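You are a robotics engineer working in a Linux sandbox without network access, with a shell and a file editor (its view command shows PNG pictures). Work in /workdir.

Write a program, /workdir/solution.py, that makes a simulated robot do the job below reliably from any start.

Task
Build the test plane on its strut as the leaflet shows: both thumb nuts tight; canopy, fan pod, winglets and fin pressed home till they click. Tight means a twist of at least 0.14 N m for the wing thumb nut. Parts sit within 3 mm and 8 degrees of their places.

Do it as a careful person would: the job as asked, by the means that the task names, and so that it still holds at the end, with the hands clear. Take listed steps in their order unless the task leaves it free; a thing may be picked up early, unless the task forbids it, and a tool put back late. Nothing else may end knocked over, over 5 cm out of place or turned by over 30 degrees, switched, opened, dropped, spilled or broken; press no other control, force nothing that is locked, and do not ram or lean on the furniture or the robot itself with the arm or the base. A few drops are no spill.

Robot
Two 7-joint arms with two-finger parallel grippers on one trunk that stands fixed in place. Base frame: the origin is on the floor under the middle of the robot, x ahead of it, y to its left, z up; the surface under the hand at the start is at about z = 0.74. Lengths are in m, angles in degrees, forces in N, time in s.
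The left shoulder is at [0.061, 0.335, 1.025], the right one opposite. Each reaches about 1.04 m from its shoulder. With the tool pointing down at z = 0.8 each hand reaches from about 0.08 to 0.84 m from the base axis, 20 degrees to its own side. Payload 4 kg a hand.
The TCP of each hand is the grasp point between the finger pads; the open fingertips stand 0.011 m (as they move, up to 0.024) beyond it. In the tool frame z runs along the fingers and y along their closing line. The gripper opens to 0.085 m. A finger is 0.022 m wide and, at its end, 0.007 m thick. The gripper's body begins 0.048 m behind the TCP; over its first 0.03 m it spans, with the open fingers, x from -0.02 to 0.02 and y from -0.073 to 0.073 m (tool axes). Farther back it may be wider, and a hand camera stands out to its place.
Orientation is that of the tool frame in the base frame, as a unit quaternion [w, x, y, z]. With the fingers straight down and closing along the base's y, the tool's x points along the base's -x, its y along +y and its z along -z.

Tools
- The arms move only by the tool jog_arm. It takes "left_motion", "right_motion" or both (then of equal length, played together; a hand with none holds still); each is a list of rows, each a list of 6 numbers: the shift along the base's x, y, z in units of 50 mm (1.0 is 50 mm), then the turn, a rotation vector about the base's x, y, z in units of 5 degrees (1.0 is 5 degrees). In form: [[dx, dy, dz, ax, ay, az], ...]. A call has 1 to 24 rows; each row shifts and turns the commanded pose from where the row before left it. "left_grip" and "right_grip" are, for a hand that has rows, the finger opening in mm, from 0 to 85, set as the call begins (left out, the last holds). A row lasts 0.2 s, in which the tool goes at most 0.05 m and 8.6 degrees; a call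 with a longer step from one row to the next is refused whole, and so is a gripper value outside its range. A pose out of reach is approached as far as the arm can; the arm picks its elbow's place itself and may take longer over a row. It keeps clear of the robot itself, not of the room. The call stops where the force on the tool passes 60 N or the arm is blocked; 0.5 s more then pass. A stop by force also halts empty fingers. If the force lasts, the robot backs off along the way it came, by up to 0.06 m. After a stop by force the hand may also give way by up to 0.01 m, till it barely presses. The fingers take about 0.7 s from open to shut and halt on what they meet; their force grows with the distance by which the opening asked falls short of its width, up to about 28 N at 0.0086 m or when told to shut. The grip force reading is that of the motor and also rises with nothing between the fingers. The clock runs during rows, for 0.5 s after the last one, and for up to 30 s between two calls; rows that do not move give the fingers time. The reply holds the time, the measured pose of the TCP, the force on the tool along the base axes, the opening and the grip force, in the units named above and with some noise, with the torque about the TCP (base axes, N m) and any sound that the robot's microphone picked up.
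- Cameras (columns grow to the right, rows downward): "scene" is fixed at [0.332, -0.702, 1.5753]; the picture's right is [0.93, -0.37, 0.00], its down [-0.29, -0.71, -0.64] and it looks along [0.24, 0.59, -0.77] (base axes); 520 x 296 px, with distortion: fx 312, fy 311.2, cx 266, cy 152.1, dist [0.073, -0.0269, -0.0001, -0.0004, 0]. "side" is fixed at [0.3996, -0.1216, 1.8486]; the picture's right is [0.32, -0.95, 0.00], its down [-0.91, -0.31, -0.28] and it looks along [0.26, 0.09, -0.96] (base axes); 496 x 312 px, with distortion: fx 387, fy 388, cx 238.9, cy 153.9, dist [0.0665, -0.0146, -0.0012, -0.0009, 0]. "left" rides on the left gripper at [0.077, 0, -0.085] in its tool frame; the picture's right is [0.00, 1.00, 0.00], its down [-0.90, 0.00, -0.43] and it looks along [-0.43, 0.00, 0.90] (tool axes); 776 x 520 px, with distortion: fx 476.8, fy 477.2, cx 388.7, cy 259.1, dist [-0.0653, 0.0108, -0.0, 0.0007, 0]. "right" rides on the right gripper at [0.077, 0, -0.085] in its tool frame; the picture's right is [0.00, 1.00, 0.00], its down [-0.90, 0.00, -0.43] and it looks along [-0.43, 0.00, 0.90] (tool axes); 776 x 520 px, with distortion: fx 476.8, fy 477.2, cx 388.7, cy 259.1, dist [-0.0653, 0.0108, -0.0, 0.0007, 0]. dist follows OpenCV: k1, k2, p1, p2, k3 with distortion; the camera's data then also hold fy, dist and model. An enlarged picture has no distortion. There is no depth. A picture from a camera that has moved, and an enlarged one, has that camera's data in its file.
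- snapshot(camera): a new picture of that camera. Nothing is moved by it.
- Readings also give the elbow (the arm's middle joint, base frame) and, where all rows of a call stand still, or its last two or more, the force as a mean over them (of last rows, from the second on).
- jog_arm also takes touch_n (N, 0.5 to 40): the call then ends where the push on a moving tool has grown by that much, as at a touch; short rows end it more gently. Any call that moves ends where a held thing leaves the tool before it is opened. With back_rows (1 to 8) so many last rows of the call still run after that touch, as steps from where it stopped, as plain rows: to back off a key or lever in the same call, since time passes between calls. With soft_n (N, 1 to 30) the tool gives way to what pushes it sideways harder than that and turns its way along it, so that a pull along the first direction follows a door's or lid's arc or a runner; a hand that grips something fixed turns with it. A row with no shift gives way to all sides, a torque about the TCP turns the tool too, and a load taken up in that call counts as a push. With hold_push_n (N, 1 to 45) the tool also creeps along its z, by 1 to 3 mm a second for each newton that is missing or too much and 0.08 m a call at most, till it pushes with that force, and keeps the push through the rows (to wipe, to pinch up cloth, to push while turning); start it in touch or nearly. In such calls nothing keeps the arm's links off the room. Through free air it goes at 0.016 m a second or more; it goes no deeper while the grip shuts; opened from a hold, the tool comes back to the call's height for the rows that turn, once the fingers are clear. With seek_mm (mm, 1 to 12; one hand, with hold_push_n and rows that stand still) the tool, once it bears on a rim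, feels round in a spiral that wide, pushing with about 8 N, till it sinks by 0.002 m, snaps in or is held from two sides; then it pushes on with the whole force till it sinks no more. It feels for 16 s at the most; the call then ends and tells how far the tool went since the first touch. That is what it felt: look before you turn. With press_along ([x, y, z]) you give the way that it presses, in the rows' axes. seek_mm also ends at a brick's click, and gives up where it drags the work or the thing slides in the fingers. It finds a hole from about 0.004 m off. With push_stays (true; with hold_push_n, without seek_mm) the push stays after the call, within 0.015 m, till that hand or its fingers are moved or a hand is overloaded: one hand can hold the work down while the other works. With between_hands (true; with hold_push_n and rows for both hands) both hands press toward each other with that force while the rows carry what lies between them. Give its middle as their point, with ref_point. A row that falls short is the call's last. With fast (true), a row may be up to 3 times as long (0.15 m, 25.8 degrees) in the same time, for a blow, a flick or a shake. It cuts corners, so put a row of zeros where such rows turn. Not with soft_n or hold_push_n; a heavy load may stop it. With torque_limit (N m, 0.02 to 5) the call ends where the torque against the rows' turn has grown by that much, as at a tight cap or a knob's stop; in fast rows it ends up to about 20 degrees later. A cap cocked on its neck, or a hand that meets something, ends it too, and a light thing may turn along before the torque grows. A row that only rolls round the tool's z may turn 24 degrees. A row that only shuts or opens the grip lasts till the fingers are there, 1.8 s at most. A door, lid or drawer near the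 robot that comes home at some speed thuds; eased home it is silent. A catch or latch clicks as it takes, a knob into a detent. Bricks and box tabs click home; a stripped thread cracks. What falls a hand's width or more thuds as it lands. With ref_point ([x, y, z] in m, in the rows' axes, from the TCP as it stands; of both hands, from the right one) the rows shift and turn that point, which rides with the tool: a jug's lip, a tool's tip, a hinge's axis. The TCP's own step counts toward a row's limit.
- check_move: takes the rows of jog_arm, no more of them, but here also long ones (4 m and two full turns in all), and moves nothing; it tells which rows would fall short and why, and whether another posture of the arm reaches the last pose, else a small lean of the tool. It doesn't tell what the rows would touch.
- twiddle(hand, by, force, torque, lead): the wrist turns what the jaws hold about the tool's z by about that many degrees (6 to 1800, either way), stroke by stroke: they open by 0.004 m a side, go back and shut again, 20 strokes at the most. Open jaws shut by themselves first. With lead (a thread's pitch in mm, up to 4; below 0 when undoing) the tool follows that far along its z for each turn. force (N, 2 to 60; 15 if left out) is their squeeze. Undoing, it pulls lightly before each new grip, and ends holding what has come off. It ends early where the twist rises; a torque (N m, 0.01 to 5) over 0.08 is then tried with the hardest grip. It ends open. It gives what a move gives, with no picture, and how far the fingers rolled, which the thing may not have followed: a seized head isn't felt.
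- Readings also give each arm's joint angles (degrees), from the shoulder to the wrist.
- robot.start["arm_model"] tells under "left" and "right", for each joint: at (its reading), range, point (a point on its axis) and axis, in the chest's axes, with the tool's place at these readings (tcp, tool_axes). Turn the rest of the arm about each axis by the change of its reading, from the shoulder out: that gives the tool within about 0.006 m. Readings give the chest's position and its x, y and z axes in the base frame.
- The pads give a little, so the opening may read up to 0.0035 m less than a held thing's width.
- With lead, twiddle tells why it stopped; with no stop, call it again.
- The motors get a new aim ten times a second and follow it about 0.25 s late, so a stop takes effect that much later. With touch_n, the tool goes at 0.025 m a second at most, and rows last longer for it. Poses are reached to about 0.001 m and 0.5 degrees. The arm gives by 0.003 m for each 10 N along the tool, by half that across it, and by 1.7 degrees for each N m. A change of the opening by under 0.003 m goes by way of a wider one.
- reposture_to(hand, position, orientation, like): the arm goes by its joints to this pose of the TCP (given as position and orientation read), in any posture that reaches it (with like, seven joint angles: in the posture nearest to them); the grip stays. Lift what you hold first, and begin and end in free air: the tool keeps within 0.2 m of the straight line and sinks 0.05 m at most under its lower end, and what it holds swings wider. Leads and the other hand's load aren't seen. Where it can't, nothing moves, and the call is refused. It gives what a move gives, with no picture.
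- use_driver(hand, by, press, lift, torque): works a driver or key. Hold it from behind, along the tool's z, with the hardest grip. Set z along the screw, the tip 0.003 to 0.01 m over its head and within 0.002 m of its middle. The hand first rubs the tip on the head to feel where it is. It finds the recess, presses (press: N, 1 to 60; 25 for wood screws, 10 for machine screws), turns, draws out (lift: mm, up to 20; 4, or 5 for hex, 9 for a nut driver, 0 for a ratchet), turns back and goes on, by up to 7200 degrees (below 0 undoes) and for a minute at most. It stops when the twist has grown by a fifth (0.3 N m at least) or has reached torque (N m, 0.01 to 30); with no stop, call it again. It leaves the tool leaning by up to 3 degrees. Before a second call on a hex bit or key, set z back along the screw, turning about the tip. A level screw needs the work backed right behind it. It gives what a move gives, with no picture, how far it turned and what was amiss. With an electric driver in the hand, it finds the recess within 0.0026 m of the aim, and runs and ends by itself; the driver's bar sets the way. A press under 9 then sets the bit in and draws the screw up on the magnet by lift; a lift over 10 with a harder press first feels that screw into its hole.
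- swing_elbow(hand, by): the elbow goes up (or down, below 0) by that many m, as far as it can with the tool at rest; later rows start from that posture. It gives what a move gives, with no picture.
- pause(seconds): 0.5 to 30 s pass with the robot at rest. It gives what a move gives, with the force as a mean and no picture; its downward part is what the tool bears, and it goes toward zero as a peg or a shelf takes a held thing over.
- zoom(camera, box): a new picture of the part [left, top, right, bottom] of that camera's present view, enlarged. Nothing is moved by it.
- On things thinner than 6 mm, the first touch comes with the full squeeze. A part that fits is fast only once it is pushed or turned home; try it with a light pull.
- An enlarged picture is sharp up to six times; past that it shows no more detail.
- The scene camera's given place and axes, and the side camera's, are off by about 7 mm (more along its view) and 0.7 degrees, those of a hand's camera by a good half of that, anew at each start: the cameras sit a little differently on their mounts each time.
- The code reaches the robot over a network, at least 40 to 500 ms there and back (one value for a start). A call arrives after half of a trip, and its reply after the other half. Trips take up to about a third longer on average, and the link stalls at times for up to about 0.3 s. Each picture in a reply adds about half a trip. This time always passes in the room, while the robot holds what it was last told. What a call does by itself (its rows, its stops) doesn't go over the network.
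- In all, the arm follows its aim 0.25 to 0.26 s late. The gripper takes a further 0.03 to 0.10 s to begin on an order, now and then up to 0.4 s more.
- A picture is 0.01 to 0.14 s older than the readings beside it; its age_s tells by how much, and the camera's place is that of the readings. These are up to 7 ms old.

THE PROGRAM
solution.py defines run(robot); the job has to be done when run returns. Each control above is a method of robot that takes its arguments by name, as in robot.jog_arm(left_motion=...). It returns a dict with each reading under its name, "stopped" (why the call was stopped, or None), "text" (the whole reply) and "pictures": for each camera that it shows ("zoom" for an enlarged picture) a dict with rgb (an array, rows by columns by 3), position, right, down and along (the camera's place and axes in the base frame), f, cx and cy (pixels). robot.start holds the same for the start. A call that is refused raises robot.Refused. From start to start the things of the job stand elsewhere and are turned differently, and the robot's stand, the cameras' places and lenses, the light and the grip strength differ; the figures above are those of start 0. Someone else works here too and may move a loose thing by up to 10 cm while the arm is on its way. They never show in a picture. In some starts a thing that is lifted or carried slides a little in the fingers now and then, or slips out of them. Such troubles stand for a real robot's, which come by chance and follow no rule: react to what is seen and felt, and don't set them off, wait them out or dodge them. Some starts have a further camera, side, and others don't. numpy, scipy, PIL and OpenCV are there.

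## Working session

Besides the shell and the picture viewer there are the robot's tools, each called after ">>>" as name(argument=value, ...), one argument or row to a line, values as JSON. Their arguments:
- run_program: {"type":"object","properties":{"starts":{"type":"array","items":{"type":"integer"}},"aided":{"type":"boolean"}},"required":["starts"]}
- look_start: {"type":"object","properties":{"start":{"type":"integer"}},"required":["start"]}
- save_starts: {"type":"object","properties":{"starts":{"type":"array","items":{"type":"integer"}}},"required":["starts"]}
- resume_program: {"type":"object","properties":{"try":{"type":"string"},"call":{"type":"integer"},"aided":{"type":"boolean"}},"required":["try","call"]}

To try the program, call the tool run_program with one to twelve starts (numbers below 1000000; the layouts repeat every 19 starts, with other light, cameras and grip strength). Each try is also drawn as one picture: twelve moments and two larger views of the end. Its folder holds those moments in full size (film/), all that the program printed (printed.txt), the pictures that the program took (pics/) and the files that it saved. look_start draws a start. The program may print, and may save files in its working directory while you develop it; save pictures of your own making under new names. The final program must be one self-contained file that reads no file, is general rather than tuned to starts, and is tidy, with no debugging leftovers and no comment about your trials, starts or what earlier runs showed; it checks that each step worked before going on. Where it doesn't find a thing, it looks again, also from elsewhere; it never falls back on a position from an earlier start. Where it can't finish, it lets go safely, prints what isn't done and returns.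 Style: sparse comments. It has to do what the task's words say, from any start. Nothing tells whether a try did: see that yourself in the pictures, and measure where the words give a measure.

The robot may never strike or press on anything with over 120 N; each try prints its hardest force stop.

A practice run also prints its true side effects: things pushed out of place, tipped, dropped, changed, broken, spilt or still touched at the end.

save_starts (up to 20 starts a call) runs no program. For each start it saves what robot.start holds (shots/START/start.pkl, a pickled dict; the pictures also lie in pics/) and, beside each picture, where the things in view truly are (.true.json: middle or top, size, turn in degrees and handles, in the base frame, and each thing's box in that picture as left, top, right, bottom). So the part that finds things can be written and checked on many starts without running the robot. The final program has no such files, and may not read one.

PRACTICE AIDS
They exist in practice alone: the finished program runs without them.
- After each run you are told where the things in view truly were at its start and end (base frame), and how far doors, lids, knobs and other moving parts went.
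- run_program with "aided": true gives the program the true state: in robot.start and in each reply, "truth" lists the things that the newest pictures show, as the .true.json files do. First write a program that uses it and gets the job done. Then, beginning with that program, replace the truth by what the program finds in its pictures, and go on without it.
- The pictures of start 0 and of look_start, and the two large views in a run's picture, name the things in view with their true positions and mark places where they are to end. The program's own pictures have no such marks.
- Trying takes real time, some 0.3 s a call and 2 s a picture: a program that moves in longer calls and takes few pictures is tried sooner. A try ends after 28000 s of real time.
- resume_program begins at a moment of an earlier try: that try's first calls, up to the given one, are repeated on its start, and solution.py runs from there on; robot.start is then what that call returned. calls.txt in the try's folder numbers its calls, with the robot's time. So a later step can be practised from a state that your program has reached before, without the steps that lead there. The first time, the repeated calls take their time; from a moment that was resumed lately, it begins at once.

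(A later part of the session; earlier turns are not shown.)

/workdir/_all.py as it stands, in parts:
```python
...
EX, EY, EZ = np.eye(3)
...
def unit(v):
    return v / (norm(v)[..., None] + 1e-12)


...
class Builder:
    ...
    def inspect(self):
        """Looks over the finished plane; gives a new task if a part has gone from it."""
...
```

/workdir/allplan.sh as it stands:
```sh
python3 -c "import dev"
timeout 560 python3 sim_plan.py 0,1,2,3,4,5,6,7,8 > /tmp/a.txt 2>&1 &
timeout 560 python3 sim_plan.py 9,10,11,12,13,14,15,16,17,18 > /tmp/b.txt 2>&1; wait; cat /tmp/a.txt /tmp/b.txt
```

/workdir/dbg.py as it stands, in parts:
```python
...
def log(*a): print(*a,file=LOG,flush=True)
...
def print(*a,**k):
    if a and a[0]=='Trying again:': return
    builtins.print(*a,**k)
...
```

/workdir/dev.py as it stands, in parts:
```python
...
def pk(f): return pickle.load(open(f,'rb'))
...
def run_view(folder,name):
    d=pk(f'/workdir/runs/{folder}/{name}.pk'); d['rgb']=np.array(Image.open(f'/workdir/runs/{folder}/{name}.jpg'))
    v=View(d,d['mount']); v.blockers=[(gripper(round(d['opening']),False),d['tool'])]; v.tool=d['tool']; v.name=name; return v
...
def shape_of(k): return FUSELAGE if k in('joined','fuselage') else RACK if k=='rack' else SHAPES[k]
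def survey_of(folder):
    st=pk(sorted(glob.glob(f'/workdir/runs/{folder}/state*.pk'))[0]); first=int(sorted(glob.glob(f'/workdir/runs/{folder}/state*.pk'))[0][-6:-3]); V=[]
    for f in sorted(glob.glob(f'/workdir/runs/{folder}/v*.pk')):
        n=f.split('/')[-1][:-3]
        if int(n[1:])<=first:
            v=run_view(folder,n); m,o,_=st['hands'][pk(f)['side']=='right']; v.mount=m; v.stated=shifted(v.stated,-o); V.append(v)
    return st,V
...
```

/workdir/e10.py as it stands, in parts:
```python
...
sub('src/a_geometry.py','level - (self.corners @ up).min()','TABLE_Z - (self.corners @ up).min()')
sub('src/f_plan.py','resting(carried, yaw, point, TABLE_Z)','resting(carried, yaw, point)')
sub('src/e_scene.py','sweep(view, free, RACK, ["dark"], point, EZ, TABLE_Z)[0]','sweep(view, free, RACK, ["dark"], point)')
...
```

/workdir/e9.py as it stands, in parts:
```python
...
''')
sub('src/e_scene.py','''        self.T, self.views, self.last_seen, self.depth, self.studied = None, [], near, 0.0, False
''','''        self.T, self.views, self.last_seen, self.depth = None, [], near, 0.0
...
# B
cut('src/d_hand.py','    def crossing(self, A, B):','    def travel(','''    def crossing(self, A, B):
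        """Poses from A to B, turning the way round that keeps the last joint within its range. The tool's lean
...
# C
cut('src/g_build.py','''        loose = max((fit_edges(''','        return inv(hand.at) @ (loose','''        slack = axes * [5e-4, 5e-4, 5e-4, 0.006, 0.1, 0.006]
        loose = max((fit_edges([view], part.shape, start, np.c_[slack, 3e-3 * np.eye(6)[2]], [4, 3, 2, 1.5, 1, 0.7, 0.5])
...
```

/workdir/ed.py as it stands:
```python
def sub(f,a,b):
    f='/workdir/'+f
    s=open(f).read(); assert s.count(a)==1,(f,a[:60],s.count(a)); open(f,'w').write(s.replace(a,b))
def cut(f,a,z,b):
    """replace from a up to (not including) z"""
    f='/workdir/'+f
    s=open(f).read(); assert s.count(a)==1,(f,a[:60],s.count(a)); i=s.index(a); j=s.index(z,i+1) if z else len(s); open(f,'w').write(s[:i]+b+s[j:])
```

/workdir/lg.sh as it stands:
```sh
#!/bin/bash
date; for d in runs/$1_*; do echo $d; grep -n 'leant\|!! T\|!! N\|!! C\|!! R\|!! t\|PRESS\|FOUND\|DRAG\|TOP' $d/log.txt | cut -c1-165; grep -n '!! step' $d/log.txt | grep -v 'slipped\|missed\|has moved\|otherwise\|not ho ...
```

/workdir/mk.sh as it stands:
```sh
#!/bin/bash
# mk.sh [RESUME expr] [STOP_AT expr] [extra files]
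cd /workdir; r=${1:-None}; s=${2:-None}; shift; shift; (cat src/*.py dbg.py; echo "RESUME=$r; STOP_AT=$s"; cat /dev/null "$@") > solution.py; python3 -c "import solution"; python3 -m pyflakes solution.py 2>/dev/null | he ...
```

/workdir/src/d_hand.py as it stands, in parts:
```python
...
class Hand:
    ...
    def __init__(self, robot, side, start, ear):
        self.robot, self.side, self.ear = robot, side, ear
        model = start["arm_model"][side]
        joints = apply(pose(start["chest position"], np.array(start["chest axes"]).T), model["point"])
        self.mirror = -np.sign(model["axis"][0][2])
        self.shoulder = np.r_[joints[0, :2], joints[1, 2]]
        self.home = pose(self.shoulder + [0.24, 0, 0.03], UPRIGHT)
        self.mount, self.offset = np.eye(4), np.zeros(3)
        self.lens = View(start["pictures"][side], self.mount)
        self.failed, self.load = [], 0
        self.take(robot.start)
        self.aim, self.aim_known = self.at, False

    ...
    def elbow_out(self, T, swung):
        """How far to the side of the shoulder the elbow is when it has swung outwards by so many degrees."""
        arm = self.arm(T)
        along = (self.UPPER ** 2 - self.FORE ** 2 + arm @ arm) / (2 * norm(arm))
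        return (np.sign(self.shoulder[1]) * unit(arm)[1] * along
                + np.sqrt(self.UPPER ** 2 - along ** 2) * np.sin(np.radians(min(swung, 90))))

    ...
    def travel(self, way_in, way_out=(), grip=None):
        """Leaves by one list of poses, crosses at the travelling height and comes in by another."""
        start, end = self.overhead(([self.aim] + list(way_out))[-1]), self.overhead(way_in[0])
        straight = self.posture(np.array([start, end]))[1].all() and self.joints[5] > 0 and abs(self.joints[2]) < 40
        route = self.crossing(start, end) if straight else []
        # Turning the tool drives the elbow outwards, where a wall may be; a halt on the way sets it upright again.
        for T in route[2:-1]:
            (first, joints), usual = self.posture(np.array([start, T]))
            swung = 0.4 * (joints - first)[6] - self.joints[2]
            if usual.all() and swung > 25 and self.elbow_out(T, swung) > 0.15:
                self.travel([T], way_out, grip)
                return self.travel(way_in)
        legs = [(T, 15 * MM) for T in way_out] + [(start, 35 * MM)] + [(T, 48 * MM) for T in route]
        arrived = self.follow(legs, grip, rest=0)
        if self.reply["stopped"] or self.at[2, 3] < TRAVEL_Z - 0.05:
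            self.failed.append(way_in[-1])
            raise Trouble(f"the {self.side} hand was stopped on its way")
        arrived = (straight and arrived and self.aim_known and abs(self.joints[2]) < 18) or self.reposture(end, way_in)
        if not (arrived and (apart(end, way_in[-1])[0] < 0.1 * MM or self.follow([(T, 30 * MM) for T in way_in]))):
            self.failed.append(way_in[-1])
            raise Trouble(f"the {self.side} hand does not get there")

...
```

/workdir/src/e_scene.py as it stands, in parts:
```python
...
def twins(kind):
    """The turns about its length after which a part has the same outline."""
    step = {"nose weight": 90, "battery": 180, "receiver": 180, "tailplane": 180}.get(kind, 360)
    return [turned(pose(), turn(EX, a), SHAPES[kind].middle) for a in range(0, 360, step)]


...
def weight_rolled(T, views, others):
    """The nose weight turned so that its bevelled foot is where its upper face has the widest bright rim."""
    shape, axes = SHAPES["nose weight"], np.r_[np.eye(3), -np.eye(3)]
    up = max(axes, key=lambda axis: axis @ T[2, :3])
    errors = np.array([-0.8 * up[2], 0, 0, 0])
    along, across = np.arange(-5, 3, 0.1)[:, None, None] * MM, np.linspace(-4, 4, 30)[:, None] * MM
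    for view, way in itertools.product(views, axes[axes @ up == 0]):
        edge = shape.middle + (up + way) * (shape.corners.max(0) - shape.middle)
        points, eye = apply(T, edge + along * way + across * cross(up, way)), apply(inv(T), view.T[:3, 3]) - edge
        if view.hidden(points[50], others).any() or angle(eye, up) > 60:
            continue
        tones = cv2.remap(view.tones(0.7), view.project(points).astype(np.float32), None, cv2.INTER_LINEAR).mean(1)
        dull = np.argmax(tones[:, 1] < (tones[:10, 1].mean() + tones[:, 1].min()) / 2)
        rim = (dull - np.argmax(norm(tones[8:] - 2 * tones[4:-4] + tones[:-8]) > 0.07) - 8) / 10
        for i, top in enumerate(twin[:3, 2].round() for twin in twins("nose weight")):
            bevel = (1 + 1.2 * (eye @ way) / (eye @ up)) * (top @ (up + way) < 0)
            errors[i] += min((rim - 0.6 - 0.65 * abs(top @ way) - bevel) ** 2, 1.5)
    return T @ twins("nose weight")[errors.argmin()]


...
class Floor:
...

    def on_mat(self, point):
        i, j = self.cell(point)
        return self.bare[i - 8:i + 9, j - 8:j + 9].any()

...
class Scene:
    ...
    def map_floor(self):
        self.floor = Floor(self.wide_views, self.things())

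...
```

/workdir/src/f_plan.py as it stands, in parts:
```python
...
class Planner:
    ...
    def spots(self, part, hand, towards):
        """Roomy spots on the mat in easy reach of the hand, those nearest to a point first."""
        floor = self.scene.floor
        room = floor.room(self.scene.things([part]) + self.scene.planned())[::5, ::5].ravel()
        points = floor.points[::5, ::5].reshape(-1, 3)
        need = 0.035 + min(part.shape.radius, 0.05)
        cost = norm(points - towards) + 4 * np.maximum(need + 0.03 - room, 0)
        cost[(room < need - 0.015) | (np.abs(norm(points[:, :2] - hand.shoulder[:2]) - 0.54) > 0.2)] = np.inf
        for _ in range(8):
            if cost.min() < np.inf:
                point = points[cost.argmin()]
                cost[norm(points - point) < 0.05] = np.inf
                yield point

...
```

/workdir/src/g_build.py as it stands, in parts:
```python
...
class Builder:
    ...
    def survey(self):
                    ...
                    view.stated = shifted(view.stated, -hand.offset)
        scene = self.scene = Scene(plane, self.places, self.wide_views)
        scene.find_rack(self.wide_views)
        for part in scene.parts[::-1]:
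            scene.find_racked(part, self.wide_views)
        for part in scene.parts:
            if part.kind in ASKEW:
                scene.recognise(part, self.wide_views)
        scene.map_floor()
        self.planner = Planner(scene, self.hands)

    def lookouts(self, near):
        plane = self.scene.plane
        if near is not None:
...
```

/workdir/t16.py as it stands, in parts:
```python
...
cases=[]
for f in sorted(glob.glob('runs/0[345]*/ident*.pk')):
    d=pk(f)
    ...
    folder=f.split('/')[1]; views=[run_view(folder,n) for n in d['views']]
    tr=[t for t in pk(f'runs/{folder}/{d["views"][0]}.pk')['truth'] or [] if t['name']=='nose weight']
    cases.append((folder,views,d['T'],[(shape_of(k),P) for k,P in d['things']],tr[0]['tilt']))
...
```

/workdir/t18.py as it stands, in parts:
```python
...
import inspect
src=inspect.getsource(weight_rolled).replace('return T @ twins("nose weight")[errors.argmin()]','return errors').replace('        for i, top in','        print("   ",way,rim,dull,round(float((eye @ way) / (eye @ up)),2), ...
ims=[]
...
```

View /workdir/pics/m.png

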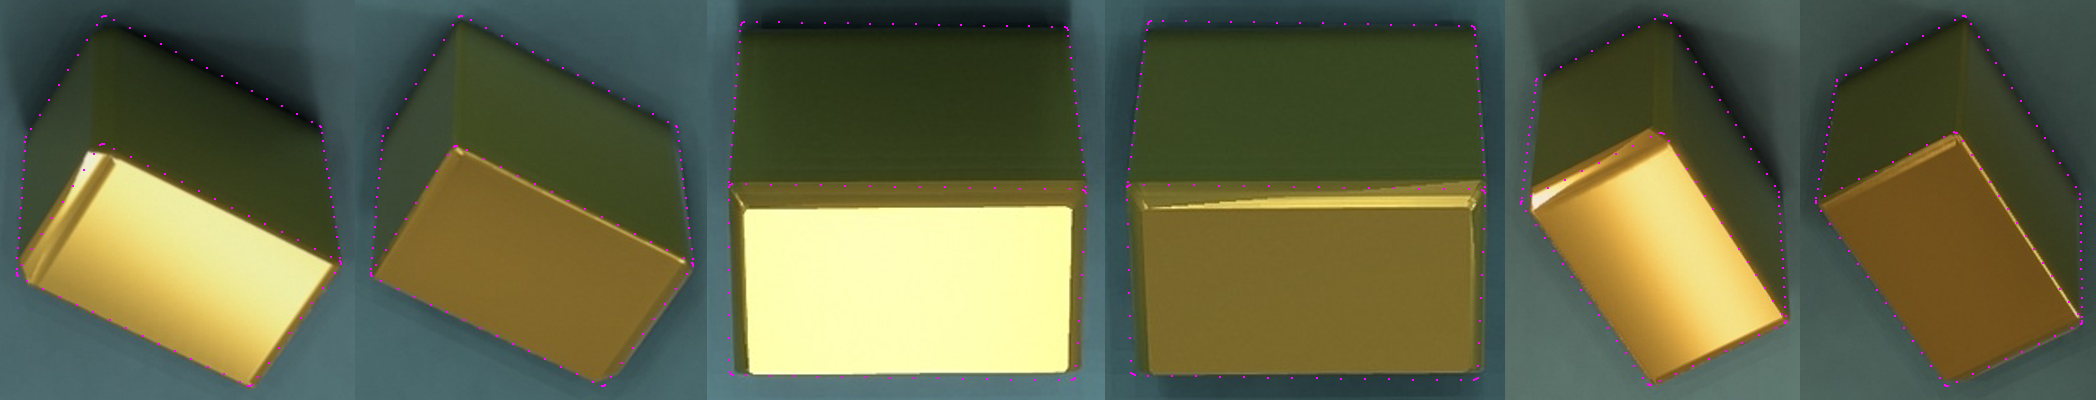

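```bash
cd /workdir && grep -H "leant" runs/*/log.txt | cut -c1-200; python3 - <<'E'
from ed import *
sub('src/e_scene.py','''        for i, top in enumerate(twin[:3, 2].round() for twin in twins("nose weight")):
            bevel = (1 + 1.2 * (eye @ way) / (eye @ up)) * (top @ (up + way) < 0)
            errors[i] += min((rim - 0.6 - 0.65 * abs(top @ way) - bevel) ** 2, 1.5)
''','''        for i, top in enumerate(twin[:3, 2].round() for twin in twins("nose weight")):
            slant, at_end = (eye @ way) / (eye @ up), abs(top @ way)
            bevel = max(0.4 + 1.7 * slant + 0.8 * at_end, 0) * (top @ (up + way) < 0)
            errors[i] += min((rim - 0.6 - 0.3 * slant - 0.4 * at_end - bevel) ** 2, 3)
''')
E
cat > t17.py <<'E'
from dev import *
import inspect
exec(inspect.getsource(weight_rolled).replace('return T @ twins("nose weight")[errors.argmin()]','return errors'))
for f in sorted(glob.glob('runs/0[345]*/ident*.pk')):
    d=pk(f)
    if d['kind']!='nose weight' or d['T'] is None: continue
    folder=f.split('/')[1]; views=[run_view(folder,n) for n in d['views']]
    tr=[t['tilt'] for t in pk(f'runs/{folder}/{d["views"][0]}.pk')['truth'] or [] if t['name']=='nose weight']
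    T=max((d['T']@tw for tw in twins('nose weight')),key=lambda T:T[2,2])
    print(folder,tr,np.round(weight_rolled(T,views,[(shape_of(k),P) for k,P in d['things']]),1))
import re
for d in sorted(glob.glob('runs/049*')+glob.glob('runs/05*')):
    st=pk(sorted(glob.glob(d+'/state*.pk'))[0]); bare=st['floor'][0]; ys=np.flatnonzero(bare.sum(0)>=10)*0.004-1.1; xs=np.flatnonzero(bare.sum(1)>=10)*0.004+0.1
    t=open(d+'/log.txt').read()
    print(d,np.round(st['plane'][:2,3],2),'mat',np.round([xs[0],xs[-1],ys[0],ys[-1]],2),'maxE',[max(int(x) for x in re.findall(r' %s .* E(\d+)'%s,t)) for s in 'lr'])
E
python3 t17.py
```

```text
runs/020_start3/log.txt:#334 t965 jog_ l motion=15 -> [ 351.9  258.3 1024.1] tilt0 F [0.0, -0.4, -0.3] w0.0 J [-104.  -53.] the left upper arm leant on something, up to 41 N stops so far: 1 stopped in
runs/020_start3/log.txt:#335 t966 jog_ l motion=5 -> [ 343.   268.6 1027.9] tilt0 F [0.7, -0.5, -0.4] w0.0 J [-106.  -52.] the left upper arm leant on something, up to 31 N stops so far: 2 stopped in 
runs/020_start3/log.txt:#336 t968 jog_ l motion=4 -> [ 334.6  271.6 1033.9] tilt1 F [-0.8, 0.1, -0.4] w0.0 J [-107.  -49.] the left upper arm leant on something, up to 55 N hardest press of base, trun
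runs/020_start3/log.txt:#337 t970 jog_ l motion=4 -> [ 324.2  285.6 1039.6] tilt1 F [-1.1, 0.1, -0.5] w0.0 J [-110.  -46.] the left upper arm leant on something, up to 45 N hardest press of base, trun
runs/020_start3/log.txt:#338 t971 jog_ l motion=4 -> [ 314.7  299.8 1044.5] tilt1 F [-0.5, -0.4, 0.2] w0.0 J [-113.  -46.] the left upper arm leant on something, up to 27 N hardest press of base, trun
runs/020_start3/log.txt:#339 t972 jog_ l motion=3 -> [ 312.   301.8 1047.1] tilt2 F [0.2, 0.5, -0.6] w0.0 J [-115.  -46.] the left upper arm leant on something, up to 40 N hardest press of base, trunk
runs/020_start3/log.txt:#340 t974 jog_ l motion=3 -> [ 309.4  304.8 1049.3] tilt2 F [0.9, -0.1, 1.4] w0.0 J [-116.  -43.] the left upper arm leant on something, up to 63 N hardest press of base, trunk
runs/020_start3/log.txt:#341 t976 jog_ l motion=3 -> [ 303.2  318.7 1053.1] tilt2 F [-0.4, 0.6, 0.5] w0.0 J [-118.  -40.] the left upper arm leant on something, up to 28 N hardest press of base, trunk
runs/045_start119/log.txt:#462 t1051 jog_ l motion=7 -> [472.3 185.9 971.1] tilt63 F [0.1, -0.2, -0.4] w40.1 J [-71. 157.] the left upper arm leant on something, up to 120 N hardest press of base, tru
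runs/047_start131/log.txt:#196 t410 jog_ l motion=9 grip=52.0 -> [624.5 210.7 971.2] tilt41 F [0.6, -0.3, 0.1] w52.3 J [-63.  44.] the left upper arm leant on something, up to 31 N hardest press of ba
runs/047_start131/log.txt:#197 t412 jog_ l motion=1 grip=52.0 -> [624.6 210.7 971.5] tilt41 F [0.1, -0.2, -0.5] w52.3 J [-63.  44.] the left upper arm leant on something, up to 15 N hardest press of b
runs/047_start131/log.txt:#198 t417 repo l  -> [631.8 218.  970.4] tilt55 F [-0.4, -0.9, 0.7] w52.3 J [ -2. 121.] the left upper arm leant on something, up to 14 N hardest press of base, trunk or arm 
runs/051_start102/log.txt:#128 t305 jog_ l motion=8 grip=36.0 -> [591.  97. 979.] tilt40 F [-0.5, -0.4, 0.0] w35.9 J [-70.  82.] E436 the left upper arm leant on something, up to 62 N hardest press of
035_start59 [0] [-0.6  3.8  5.7  4. ]
036_start59 [0] [-0.4  4.   6.9  4.2]
037_start70 [0] [-0.5  4.3  6.6  3.8]
038_start77 [0] [-0.5  4.8  4.6  4.4]
038_start79 [0] [-0.7  3.3  2.7  0.6]
042_start91 [0] [-0.7  3.6  5.3  3.8]
042_start91 [0] [-0.7  3.8  4.7  3.7]
043_start101 [90] [4.1 5.7 3.1 1. ]
043_start104 [0] [-0.7  3.7  4.6  3.5]
043_start106 [0] [-0.4  5.3  3.4  5. ]
044_start108 [90] [4.5 6.3 3.8 0.9]
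045_start102 [90] [5.3 5.6 6.9 0.6]
045_start121 [0] [-0.6  3.7  5.7  3.8]
047_start125 [0] [-0.4  4.7  3.5  4.6]
047_start125 [0] [-0.6  4.3  3.9  4.6]
047_start131 [90] [8.8 5.9 8.9 0.5]
049_start134 [90] [10.1  6.7 10.4  0.8]
050_start134 [0] [-0.7  4.4  5.   4.8]
050_start142 [0] [-0.6  3.9  5.7  3.7]
051_start101 [90] [2.9 0.6 5.5 6.2]
051_start102 [180] [3.5 4.6 0.5 3.7]
051_start102 [] [3.7 5.3 0.2 4.3]
051_start136 [0] [-0.2  3.4  3.9  3.8]
051_start139 [180] [4.3 4.5 0.2 4.9]
051_start143 [180] [3.8 7.3 0.1 6.6]
051_start144 [90] [2.9 0.4 2.8 6.3]
051_start144 [0] [-0.7  3.8  4.3  3.6]
runs/049_start129 [ 0.67 -0.01] mat [ 0.27  1.08 -0.82  0.58] maxE [401, 412]
runs/049_start131 [ 0.67 -0.01] mat [ 0.26  1.08 -0.8   0.58] maxE [382, 461]
runs/049_start133 [ 0.67 -0.01] mat [ 0.27  1.02 -0.8   0.58] maxE [404, 437]
runs/049_start134 [ 0.67 -0.01] mat [ 0.27  1.01 -0.81  0.58] maxE [449, 408]
runs/049_start135 [0.62 0.44] mat [ 0.22  1.03 -0.69  1.03] maxE [609, 423]
runs/049_start136 [ 0.62 -0.01] mat [ 0.22  0.99 -0.8   0.58] maxE [399, 473]
runs/049_start137 [ 0.63 -0.11] mat [ 0.22  1.   -0.92  0.48] maxE [358, 474]
runs/049_start138 [0.67 0.09] mat [ 0.27  1.08 -0.7   0.68] maxE [441, 391]
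runs/049_start139 [ 0.67 -0.06] mat [ 0.27  1.08 -0.84  0.53] maxE [422, 464]
runs/049_start140 [ 0.67 -0.11] mat [ 0.27  1.08 -0.91  0.48] maxE [356, 472]
runs/050_start101 [ 0.68 -0.06] mat [ 0.26  1.08 -0.85  0.53] maxE [376, 465]
runs/050_start102 [ 0.68 -0.11] mat [ 0.27  1.08 -0.9   0.48] maxE [363, 473]
runs/050_start108 [ 0.63 -0.06] mat [ 0.22  1.   -0.88  0.53] maxE [392, 494]
runs/050_start134 [ 0.67 -0.01] mat [ 0.27  1.   -0.81  0.58] maxE [376, 406]
runs/050_start141 [0.63 0.04] mat [ 0.22  1.   -0.74  0.63] maxE [397, 418]
runs/050_start142 [0.62 0.14] mat [ 0.21  1.   -0.69  0.73] maxE [477, 397]
runs/050_start143 [0.62 0.04] mat [ 0.22  1.   -0.76  0.63] maxE [403, 409]
runs/050_start144 [0.63 0.04] mat [ 0.22  1.03 -0.76  0.63] maxE [415, 416]
runs/051_start101 [ 0.68 -0.06] mat [ 0.27  1.08 -0.85  0.53] maxE [400, 456]
runs/051_start102 [ 0.68 -0.11] mat [ 0.27  1.08 -0.9   0.48] maxE [436, 518]
runs/051_start136 [ 0.62 -0.01] mat [ 0.22  0.99 -0.8   0.58] maxE [393, 373]
runs/051_start139 [ 0.67 -0.06] mat [ 0.26  1.08 -0.84  0.53] maxE [401, 416]
runs/051_start143 [0.62 0.04] mat [ 0.22  1.   -0.76  0.63] maxE [515, 369]
runs/051_start144 [0.63 0.04] mat [ 0.22  1.03 -0.76  0.63] maxE [366, 424]
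```

View /workdir/runs/051_start102/film.png

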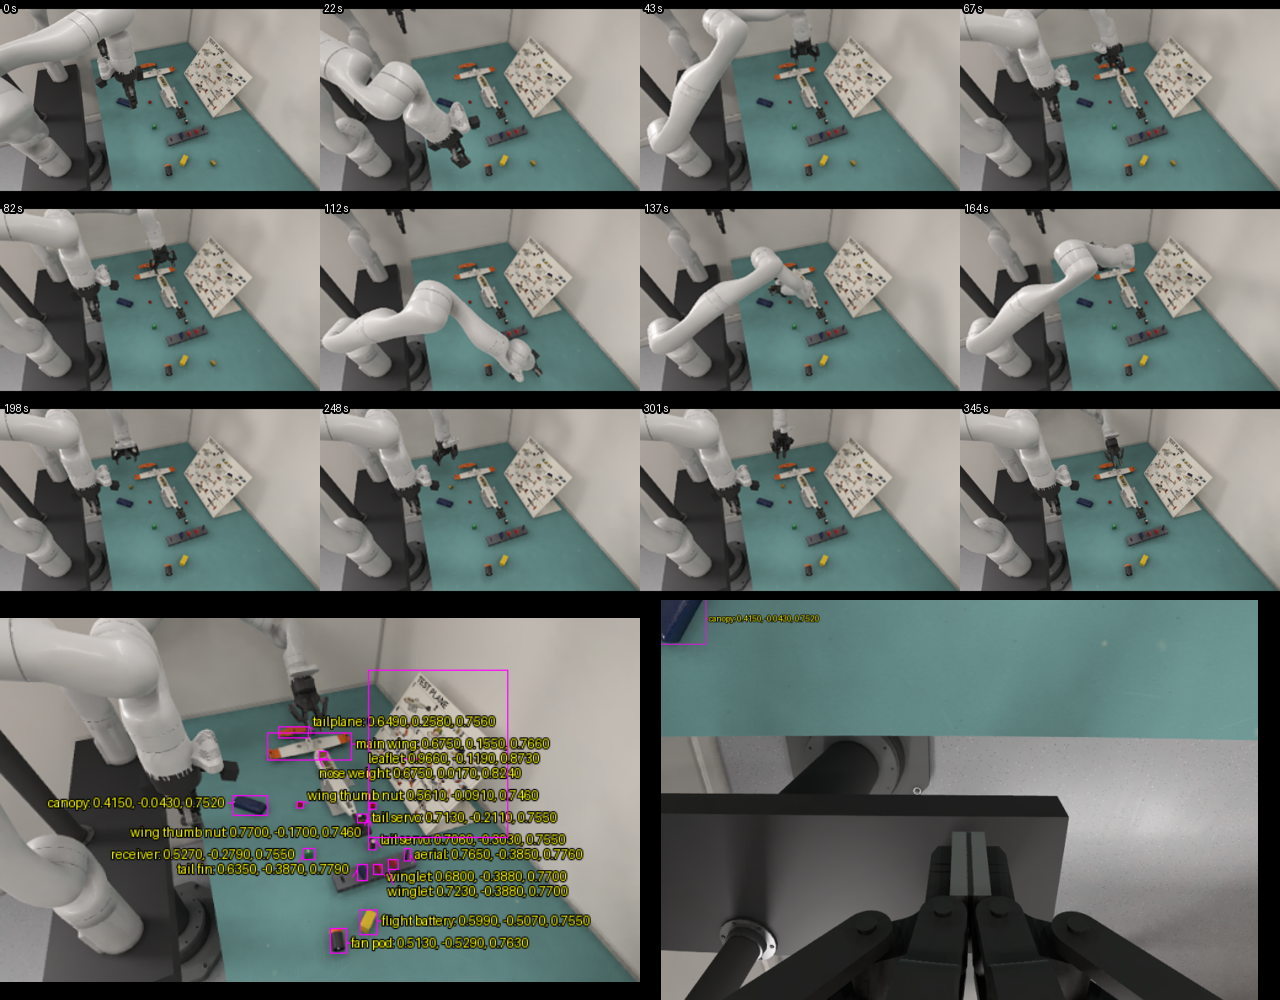

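```bash
cd /workdir && python3 - <<'E'
from ed import *
sub('src/d_hand.py','self.failed, self.load = [], 0','self.failed, self.load, self.elbow_room = [], 0, 0.15')
sub('src/d_hand.py','self.elbow_out(T, swung) > 0.15:','self.elbow_out(T, swung) > self.elbow_room:')
sub('src/e_scene.py','''    def on_mat(self, point):''','''    def mat_end(self, way):
        """How far the mat reaches in a direction."""
        return np.percentile(self.points[self.bare] @ way, 99.8)

    def on_mat(self, point):''')
sub('src/g_build.py','''        scene.map_floor()
        self.planner = Planner''','''        scene.map_floor()
        for hand in self.hands:
            outwards = unit(hand.shoulder * EY)
            hand.elbow_room = min(hand.elbow_room, scene.floor.mat_end(outwards) - hand.shoulder @ outwards - 0.1)
        self.planner = Planner''')
sub('src/f_plan.py','''        cost[(room < need''','''        cost += 2 * np.maximum(0.16 - floor.mat_end(-EX) - points[:, 0], 0)
        cost[(room < need''')
E
python3 unused.py | head -2; bash allplan.sh 2>&1 | tail -25 | cut -c1-200; ./mk.sh None None
```

```text
unused def run
Counter({110: 128, 120: 5})
0 9s servo r>relay w12 30/30 c1.2 | fan pod r>relay w50 0/0 c1.3 skew | tailplane r w40 15/15 c1.6 | winglet r w22 27/27 c1.8
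1 9s receiver r>relay w23 0/0 c1.5 skew | tailplane l w40 20/20 c1.7 | fan pod r>relay w30 0/0 c0.0 | thumb nut r>relay w20 15/15 c0.5 | winglet r w22 27/27 c1.8
2 16s canopy l>relay w38 14/14 c1.9 skew | tailplane DRAG | tailplane DRAG | tailplane DRAG | tailplane DRAG | tailplane DRAG | tailplane DRAG | thumb nut l>relay w20 20/20 c2.1 skew
3 6s thumb nut l>relay w20 0/0 c0.0 | winglet r w4 35/35 c1.6
4 7s receiver r w24 35/35 c1.9 | servo r>relay w32 10/10 c1.5 | tailplane l>relay w40 0/0 c0.6 | thumb nut r>relay w20 0/0 c0.0 | fan pod r>relay w30 0/0 c0.1
5 5s nose weight r>relay w22 10/10 c1.0* | battery r>relay w44 10/10 c0.8 | receiver r>relay w14 5/5 c0.6 | winglet r w22 30/30 c2.0
6 4s tailplane l>relay w40 0/0 c0.6 | winglet r w22 27/27 c1.8
7 12s servo r>relay w12 40/40 c1.9* | tailplane l>relay w40 15/15 c0.5 | thumb nut r>relay w20 0/0 c0.0 | winglet r w22 25/25 c1.8
8 3s nose weight r>relay w24 30/30 c2.3 skew | TAILPLANE FAIL | winglet l w4 30/30 c1.7
9 4s nose weight r>relay w22 0/0 c0.2
10 13s winglet l w4 30/30 c1.7
11 5s fan pod r>relay w30 10/10 c0.3 | winglet l w4 30/30 c1.7
12 3s battery r w23 30/30 c1.5 | winglet r w22 30/30 c2.0
13 9s thumb nut r>relay w20 0/0 c0.0
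14 6s battery r>relay w44 15/15 c2.2* | receiver r>relay w14 0/0 c0.4 | winglet r w4 35/35 c1.6
15 5s servo r>relay w32 15/15 c1.7 | thumb nut r>relay w20 0/0 c0.3 | winglet r w22 27/27 c1.8 | fan pod r>relay w41 15/15 c0.8
16 11s servo r>relay w11 14/14 c4.3 skew | fan pod r>relay w35 10/10 c1.2 skew | winglet r w22 27/27 c1.8
17 2s winglet r w22 27/27 c1.8
18 6s thumb nut l>relay w20 0/0 c0.0 | winglet l w4 30/30 c1.7
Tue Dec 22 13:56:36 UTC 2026
```

```bash
cd /workdir && grep -n -B4 -A1 "TROUBLE.*does not get there" runs/051_start1{36,39,44}/log.txt | cut -c18-330 | head -70
```

```text
/log.txt-83-#56 t125 jog_ l motion=6 -> [ 505.7 -206.   832. ] tilt30 F [-0.8, -0.1, 0.6] w35.9 J [  2. 103.] E37
/log.txt-84-#57 picture v057 zoom
/log.txt-85-   fit check nose weight score 0.98 n90 moved [ 0.9 -1.2 -0. ] [-0.  -0.  -0.4]
/log.txt-86-   alike 0.92 448
/log.txt:87:!! TROUBLE the left hand does not get there
/log.txt-88-!! fake the left hand does not get there

/log.txt-110-#75 t164 jog_ r motion=6 -> [ 504.8 -204.8  827.3] tilt30 F [0.1, -0.1, -0.3] w36.1 J [ 37. 108.] E146
/log.txt-111-#76 picture v076 zoom
/log.txt-112-   fit check nose weight score 0.97 n88 moved [-0.   0.6 -0. ] [-0.  -0.   0.1]
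/log.txt-113-   alike 0.91 433
/log.txt:114:!! TROUBLE the right hand does not get there
/log.txt-115-!! fake the right hand does not get there

/log.txt-134-#91 t189 jog_ r motion=6 -> [ 508.7 -206.6  826.9] tilt30 F [-0.6, 0.4, -0.1] w35.9 J [ 36. 106.] E150
/log.txt-135-#92 picture v092 zoom
/log.txt-136-   fit check nose weight score 0.94 n92 moved [-0.6 -0.2 -0. ] [-0.  -0.  -0.3]
/log.txt-137-   alike 0.92 454
/log.txt:138:!! TROUBLE the right hand does not get there
/log.txt-139-!! fake the right hand does not get there

/log.txt-159-#108 t214 jog_ r motion=6 -> [ 508.1 -206.3  827.7] tilt30 F [0.1, 0.5, -0.3] w36.1 J [ 36. 107.] E153
/log.txt-160-#109 picture v109 zoom
/log.txt-161-   fit check nose weight score 0.96 n94 moved [-0.7  0.1 -0. ] [-0.  -0.  -0.1]
/log.txt-162-   alike 0.91 458
/log.txt:163:!! TROUBLE the right hand does not get there
/log.txt-164-!! fake the right hand does not get there

/log.txt-83-#56 t120 jog_ r motion=6 -> [ 448.6 -307.1  826.9] tilt30 F [-0.4, -0.2, 1.1] w36.0 J [1. 5.] E304
/log.txt-84-#57 picture v057 zoom
/log.txt-85-   fit check nose weight score 0.94 n104 moved [-0.6  0.3 -0. ] [ 0.   0.  -0.4]
/log.txt-86-   alike 0.92 560
/log.txt:87:!! TROUBLE the right hand does not get there
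/log.txt-88-!! fake the right hand does not get there

/log.txt-180-#126 t273 jog_ l motion=6 -> [461.7 -16.9 828. ] tilt30 F [0.5, 0.5, -0.5] w36.0 J [ -0. -46.] E183
/log.txt-181-#127 picture v127 zoom
/log.txt-182-   fit check nose weight score 0.82 n104 moved [-1.3 -0.7  0. ] [0. 0. 0.]
/log.txt-183-   alike 0.93 562
/log.txt:184:!! TROUBLE the left hand does not get there
/log.txt-185-!! step the left hand does not get there

/log.txt-82-#55 t126 jog_ r motion=6 -> [ 543.1 -325.9  827.1] tilt30 F [0.3, 1.2, -0.3] w28.0 J [  2. -17.] E365
/log.txt-83-#56 picture v056 zoom
/log.txt-84-   fit check nose weight score 0.92 n98 moved [ 0.1 -0.   0.4] [0.  0.3 0. ]
/log.txt-85-   alike 0.56 499
/log.txt:86:!! TROUBLE the right hand does not get there
/log.txt-87-!! fake the right hand does not get there
```

```bash
cd /workdir && sed -n 68,80p runs/051_start136/log.txt | cut -c1-520; sed -n 98,106p runs/051_start136/log.txt | cut -c1-520; sed -n 72,78p runs/051_start139/log.txt | cut -c1-520;  sed -n 170,176p runs/051_start139/log.txt | cut -c1-520; sed -n 72,77p runs/051_start144/log.txt | cut -c1-520
```

```text
#44 t105 jog_ l motion=6 -> [ 506.6 -203.9  825.6] tilt30 F [-0.9, -0.5, -0.3] w35.5 J [  2. 102.] E37
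#45 picture v045 zoom
   fit check nose weight score 0.96 n90 moved [-1.   0.5 -0. ] [ 0.  -0.  -1.4]
   alike 0.9 441
#46 t108 jog_ l touch_n=4 motion=9 -> [ 539.2 -208.1  769.2] tilt30 F [-0.4, -0.6, 0.2] w35.5 J [  3. 102.] E14
#47 t109 jog_ l touch_n=4 motion=2 -> [ 541.7 -208.7  765.5] tilt30 F [-1.0, -0.7, 0.8] w35.5 J [  3. 103.] E14
#48 t111 jog_ l motion=3 grip=0.0 -> [ 541.4 -209.6  766.4] tilt30 F [-0.8, -1.2, 1.9] w22.1 J [  3. 102.] E14
#49 t113 jog_ l motion=8 -> [ 541.9 -208.   969.2] tilt30 F [0.1, -0.1, -0.5] w22.1 J [ -4. 116.] E72
!! REFUSED reposture_to {'like': [-21.350158430350277, 28.742052816837294, 0.0, 120.11707582609826, 123.23031415684954, -74.639088047553, -29.96677917924876], 'hand': 'left', 'position': [0.4001107221122756, 0.19428607697171502, 0.97], 'orientation': [np.float64(-0.35355339059375473), np.float64(-0.6123724356955166), np.float64(0.6123724356955168), np.float64(-0.3535533905937548)]} it found no way there; nothing moved
#50 t115 jog_ l motion=2 -> [ 540.3 -210.8  970.5] tilt30 F [0.2, -0.6, -0.4] w22.1 J [ -4. 117.] E74
#51 t116 repo l  -> [ 541.4 -209.7  968.8] tilt30 F [0.0, -0.8, -1.3] w22.1 J [ -3. 118.] E74
#52 t118 jog_ l motion=8 -> [ 540.7 -209.3  785.7] tilt30 F [-0.2, -0.2, -0.4] w22.1 J [  3. 105.] E24
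#53 t120 jog_ l touch_n=2 motion=3 -> [ 540.1 -209.7  773.7] tilt30 F [0.5, -0.6, -0.3] w22.1 J [  4. 103.] E15
   alike 0.92 432
#65 t148 jog_ r touch_n=4 motion=9 -> [ 538.  -209.3  770.1] tilt30 F [0.1, 0.3, -0.5] w36.8 J [44. 96.] E81
#66 t149 jog_ r touch_n=4 motion=2 -> [ 541.  -209.4  765.5] tilt30 F [0.4, -0.7, -0.4] w36.8 J [43. 96.] E79
#67 t150 jog_ r motion=3 grip=0.0 -> [ 540.5 -209.4  766.3] tilt30 F [0.7, 1.1, 3.5] w21.9 J [44. 96.] E81
#68 t153 jog_ r motion=8 -> [ 538.7 -209.1  970.6] tilt30 F [0.3, -0.6, -0.6] w21.9 J [-10. 124.] E312
!! REFUSED reposture_to {'like': [4.583066963004738, 26.795744766958194, -0.0, 124.49676650009009, 101.7447857691033, -61.850052013971535, -32.89045882427018], 'hand': 'right', 'position': [0.39988927788772444, -0.03428607698737901, 0.97], 'orientation': [np.float64(-0.3535533905937548), np.float64(0.6123724356955169), np.float64(0.6123724356955166), np.float64(0.3535533905937548)]} it found no way there; nothing moved
#69 t154 jog_ r motion=1 -> [ 541.9 -209.1  968.7] tilt30 F [-0.5, -0.4, 0.5] w21.9 J [-10. 124.] E308
#70 t155 repo r  -> [ 540.9 -209.2  969.8] tilt30 F [0.5, -0.4, -0.2] w21.9 J [ -0. 129.] E293
#71 t157 jog_ r motion=8 -> [ 541.6 -208.6  784.9] tilt30 F [-0.9, 0.8, -0.4] w21.9 J [ 35. 108.] E123
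#46 t104 jog_ r touch_n=4 motion=9 -> [ 416.9 -312.2  770.4] tilt30 F [0.4, -0.4, -0.5] w36.0 J [10. 10.] E278
#47 t105 jog_ r touch_n=4 motion=2 -> [ 414.6 -312.7  765.9] tilt30 F [0.2, 0.4, -0.2] w36.0 J [10. 10.] E273
#48 t107 jog_ r motion=3 grip=0.0 -> [ 414.6 -312.7  766.4] tilt30 F [0.5, -0.7, 1.5] w21.9 J [10. 10.] E273
#49 t109 jog_ r motion=8 -> [ 414.9 -312.1  970.5] tilt30 F [1.5, -0.4, -2.0] w21.9 J [12. 10.] E288
!! REFUSED reposture_to {'like': [1.1553118512877334, 28.34888061841544, -0.0, 121.03580042649637, 105.46848196020878, -63.94743684803811, -34.52426025532111], 'hand': 'right', 'position': [0.42050927054806975, -0.055142636412871884, 0.97], 'orientation': [np.float64(-0.3535533905937548), np.float64(0.6123724356955169), np.float64(0.6123724356955166), np.float64(0.3535533905937548)]} it found no way there; nothing moved
#50 t110 jog_ r motion=1 -> [ 414.5 -312.5  969.5] tilt30 F [-0.5, 0.7, -1.6] w21.9 J [12. 10.] E288
#51 t111 repo r  -> [ 414.7 -312.6  969.5] tilt30 F [0.6, 0.3, -0.1] w21.9 J [1. 6.] E311
#117 t257 jog_ l motion=1 -> [432.  -33.7 765.7] tilt30 F [0.2, 0.4, 0.5] w36.3 J [-10. -49.] E191
#118 t260 jog_ l motion=3 grip=0.0 -> [432.1 -34.5 766.3] tilt30 F [0.9, 1.5, 2.0] w22.2 J [-10. -49.] E188
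#119 t262 jog_ l motion=8 -> [432.7 -33.7 970.1] tilt30 F [-0.3, -0.3, -0.5] w22.2 J [-10. -59.] E215
!! REFUSED reposture_to {'like': [4.550481916207704, 26.827454240042385, -0.0, 124.46312476493718, 101.77267096806332, -61.865769641091944, -32.88898670254275], 'hand': 'left', 'position': [0.3994907294519304, 0.03514263631177016, 0.97], 'orientation': [np.float64(-0.35355339059375473), np.float64(-0.6123724356955166), np.float64(0.6123724356955168), np.float64(-0.3535533905937548)]} it found no way there; nothing moved
#120 t263 jog_ l motion=1 -> [431.3 -35.1 970.5] tilt30 F [0.6, 0.0, -0.5] w22.2 J [-10. -58.] E217
#121 t264 repo l  -> [431.7 -33.9 970.1] tilt30 F [0.7, 0.5, -0.3] w22.2 J [ -0. -54.] E196
#122 t267 jog_ l motion=8 -> [432.2 -33.8 784.9] tilt30 F [-0.3, 0.3, -1.3] w22.2 J [ -1. -44.] E167
#46 t111 jog_ r touch_n=4 motion=2 -> [ 511.  -307.5  765.9] tilt30 F [-0.8, 0.6, 0.4] w28.9 J [  4. -14.] E356
#47 t113 jog_ r motion=3 grip=0.0 -> [ 511.  -307.9  766.6] tilt30 F [1.0, 0.9, 0.4] w13.8 J [  4. -14.] E351
#48 t115 jog_ r motion=8 -> [ 510.9 -307.7  969.9] tilt30 F [0.1, 0.3, -0.9] w13.8 J [  4. -20.] E351
!! REFUSED reposture_to {'like': [18.466823132603693, 26.531739640768638, -0.0, 125.13105399098684, 89.71286426717089, -55.229372131048265, -33.2356062876128], 'hand': 'right', 'position': [0.3803108570833974, 0.044751977583403484, 0.97], 'orientation': [np.float64(-0.3535533905932738), np.float64(0.6123724356957946), np.float64(0.6123724356957946), np.float64(0.3535533905932738)]} it found no way there; nothing moved
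#49 t116 jog_ r motion=2 -> [ 511.8 -308.7  970.1] tilt30 F [-0.2, -0.4, -1.0] w13.8 J [  4. -20.] E348
#50 t117 repo r  -> [ 512.1 -309.5  970.1] tilt30 F [0.3, -0.4, -0.9] w13.8 J [  1. -21.] E356
```

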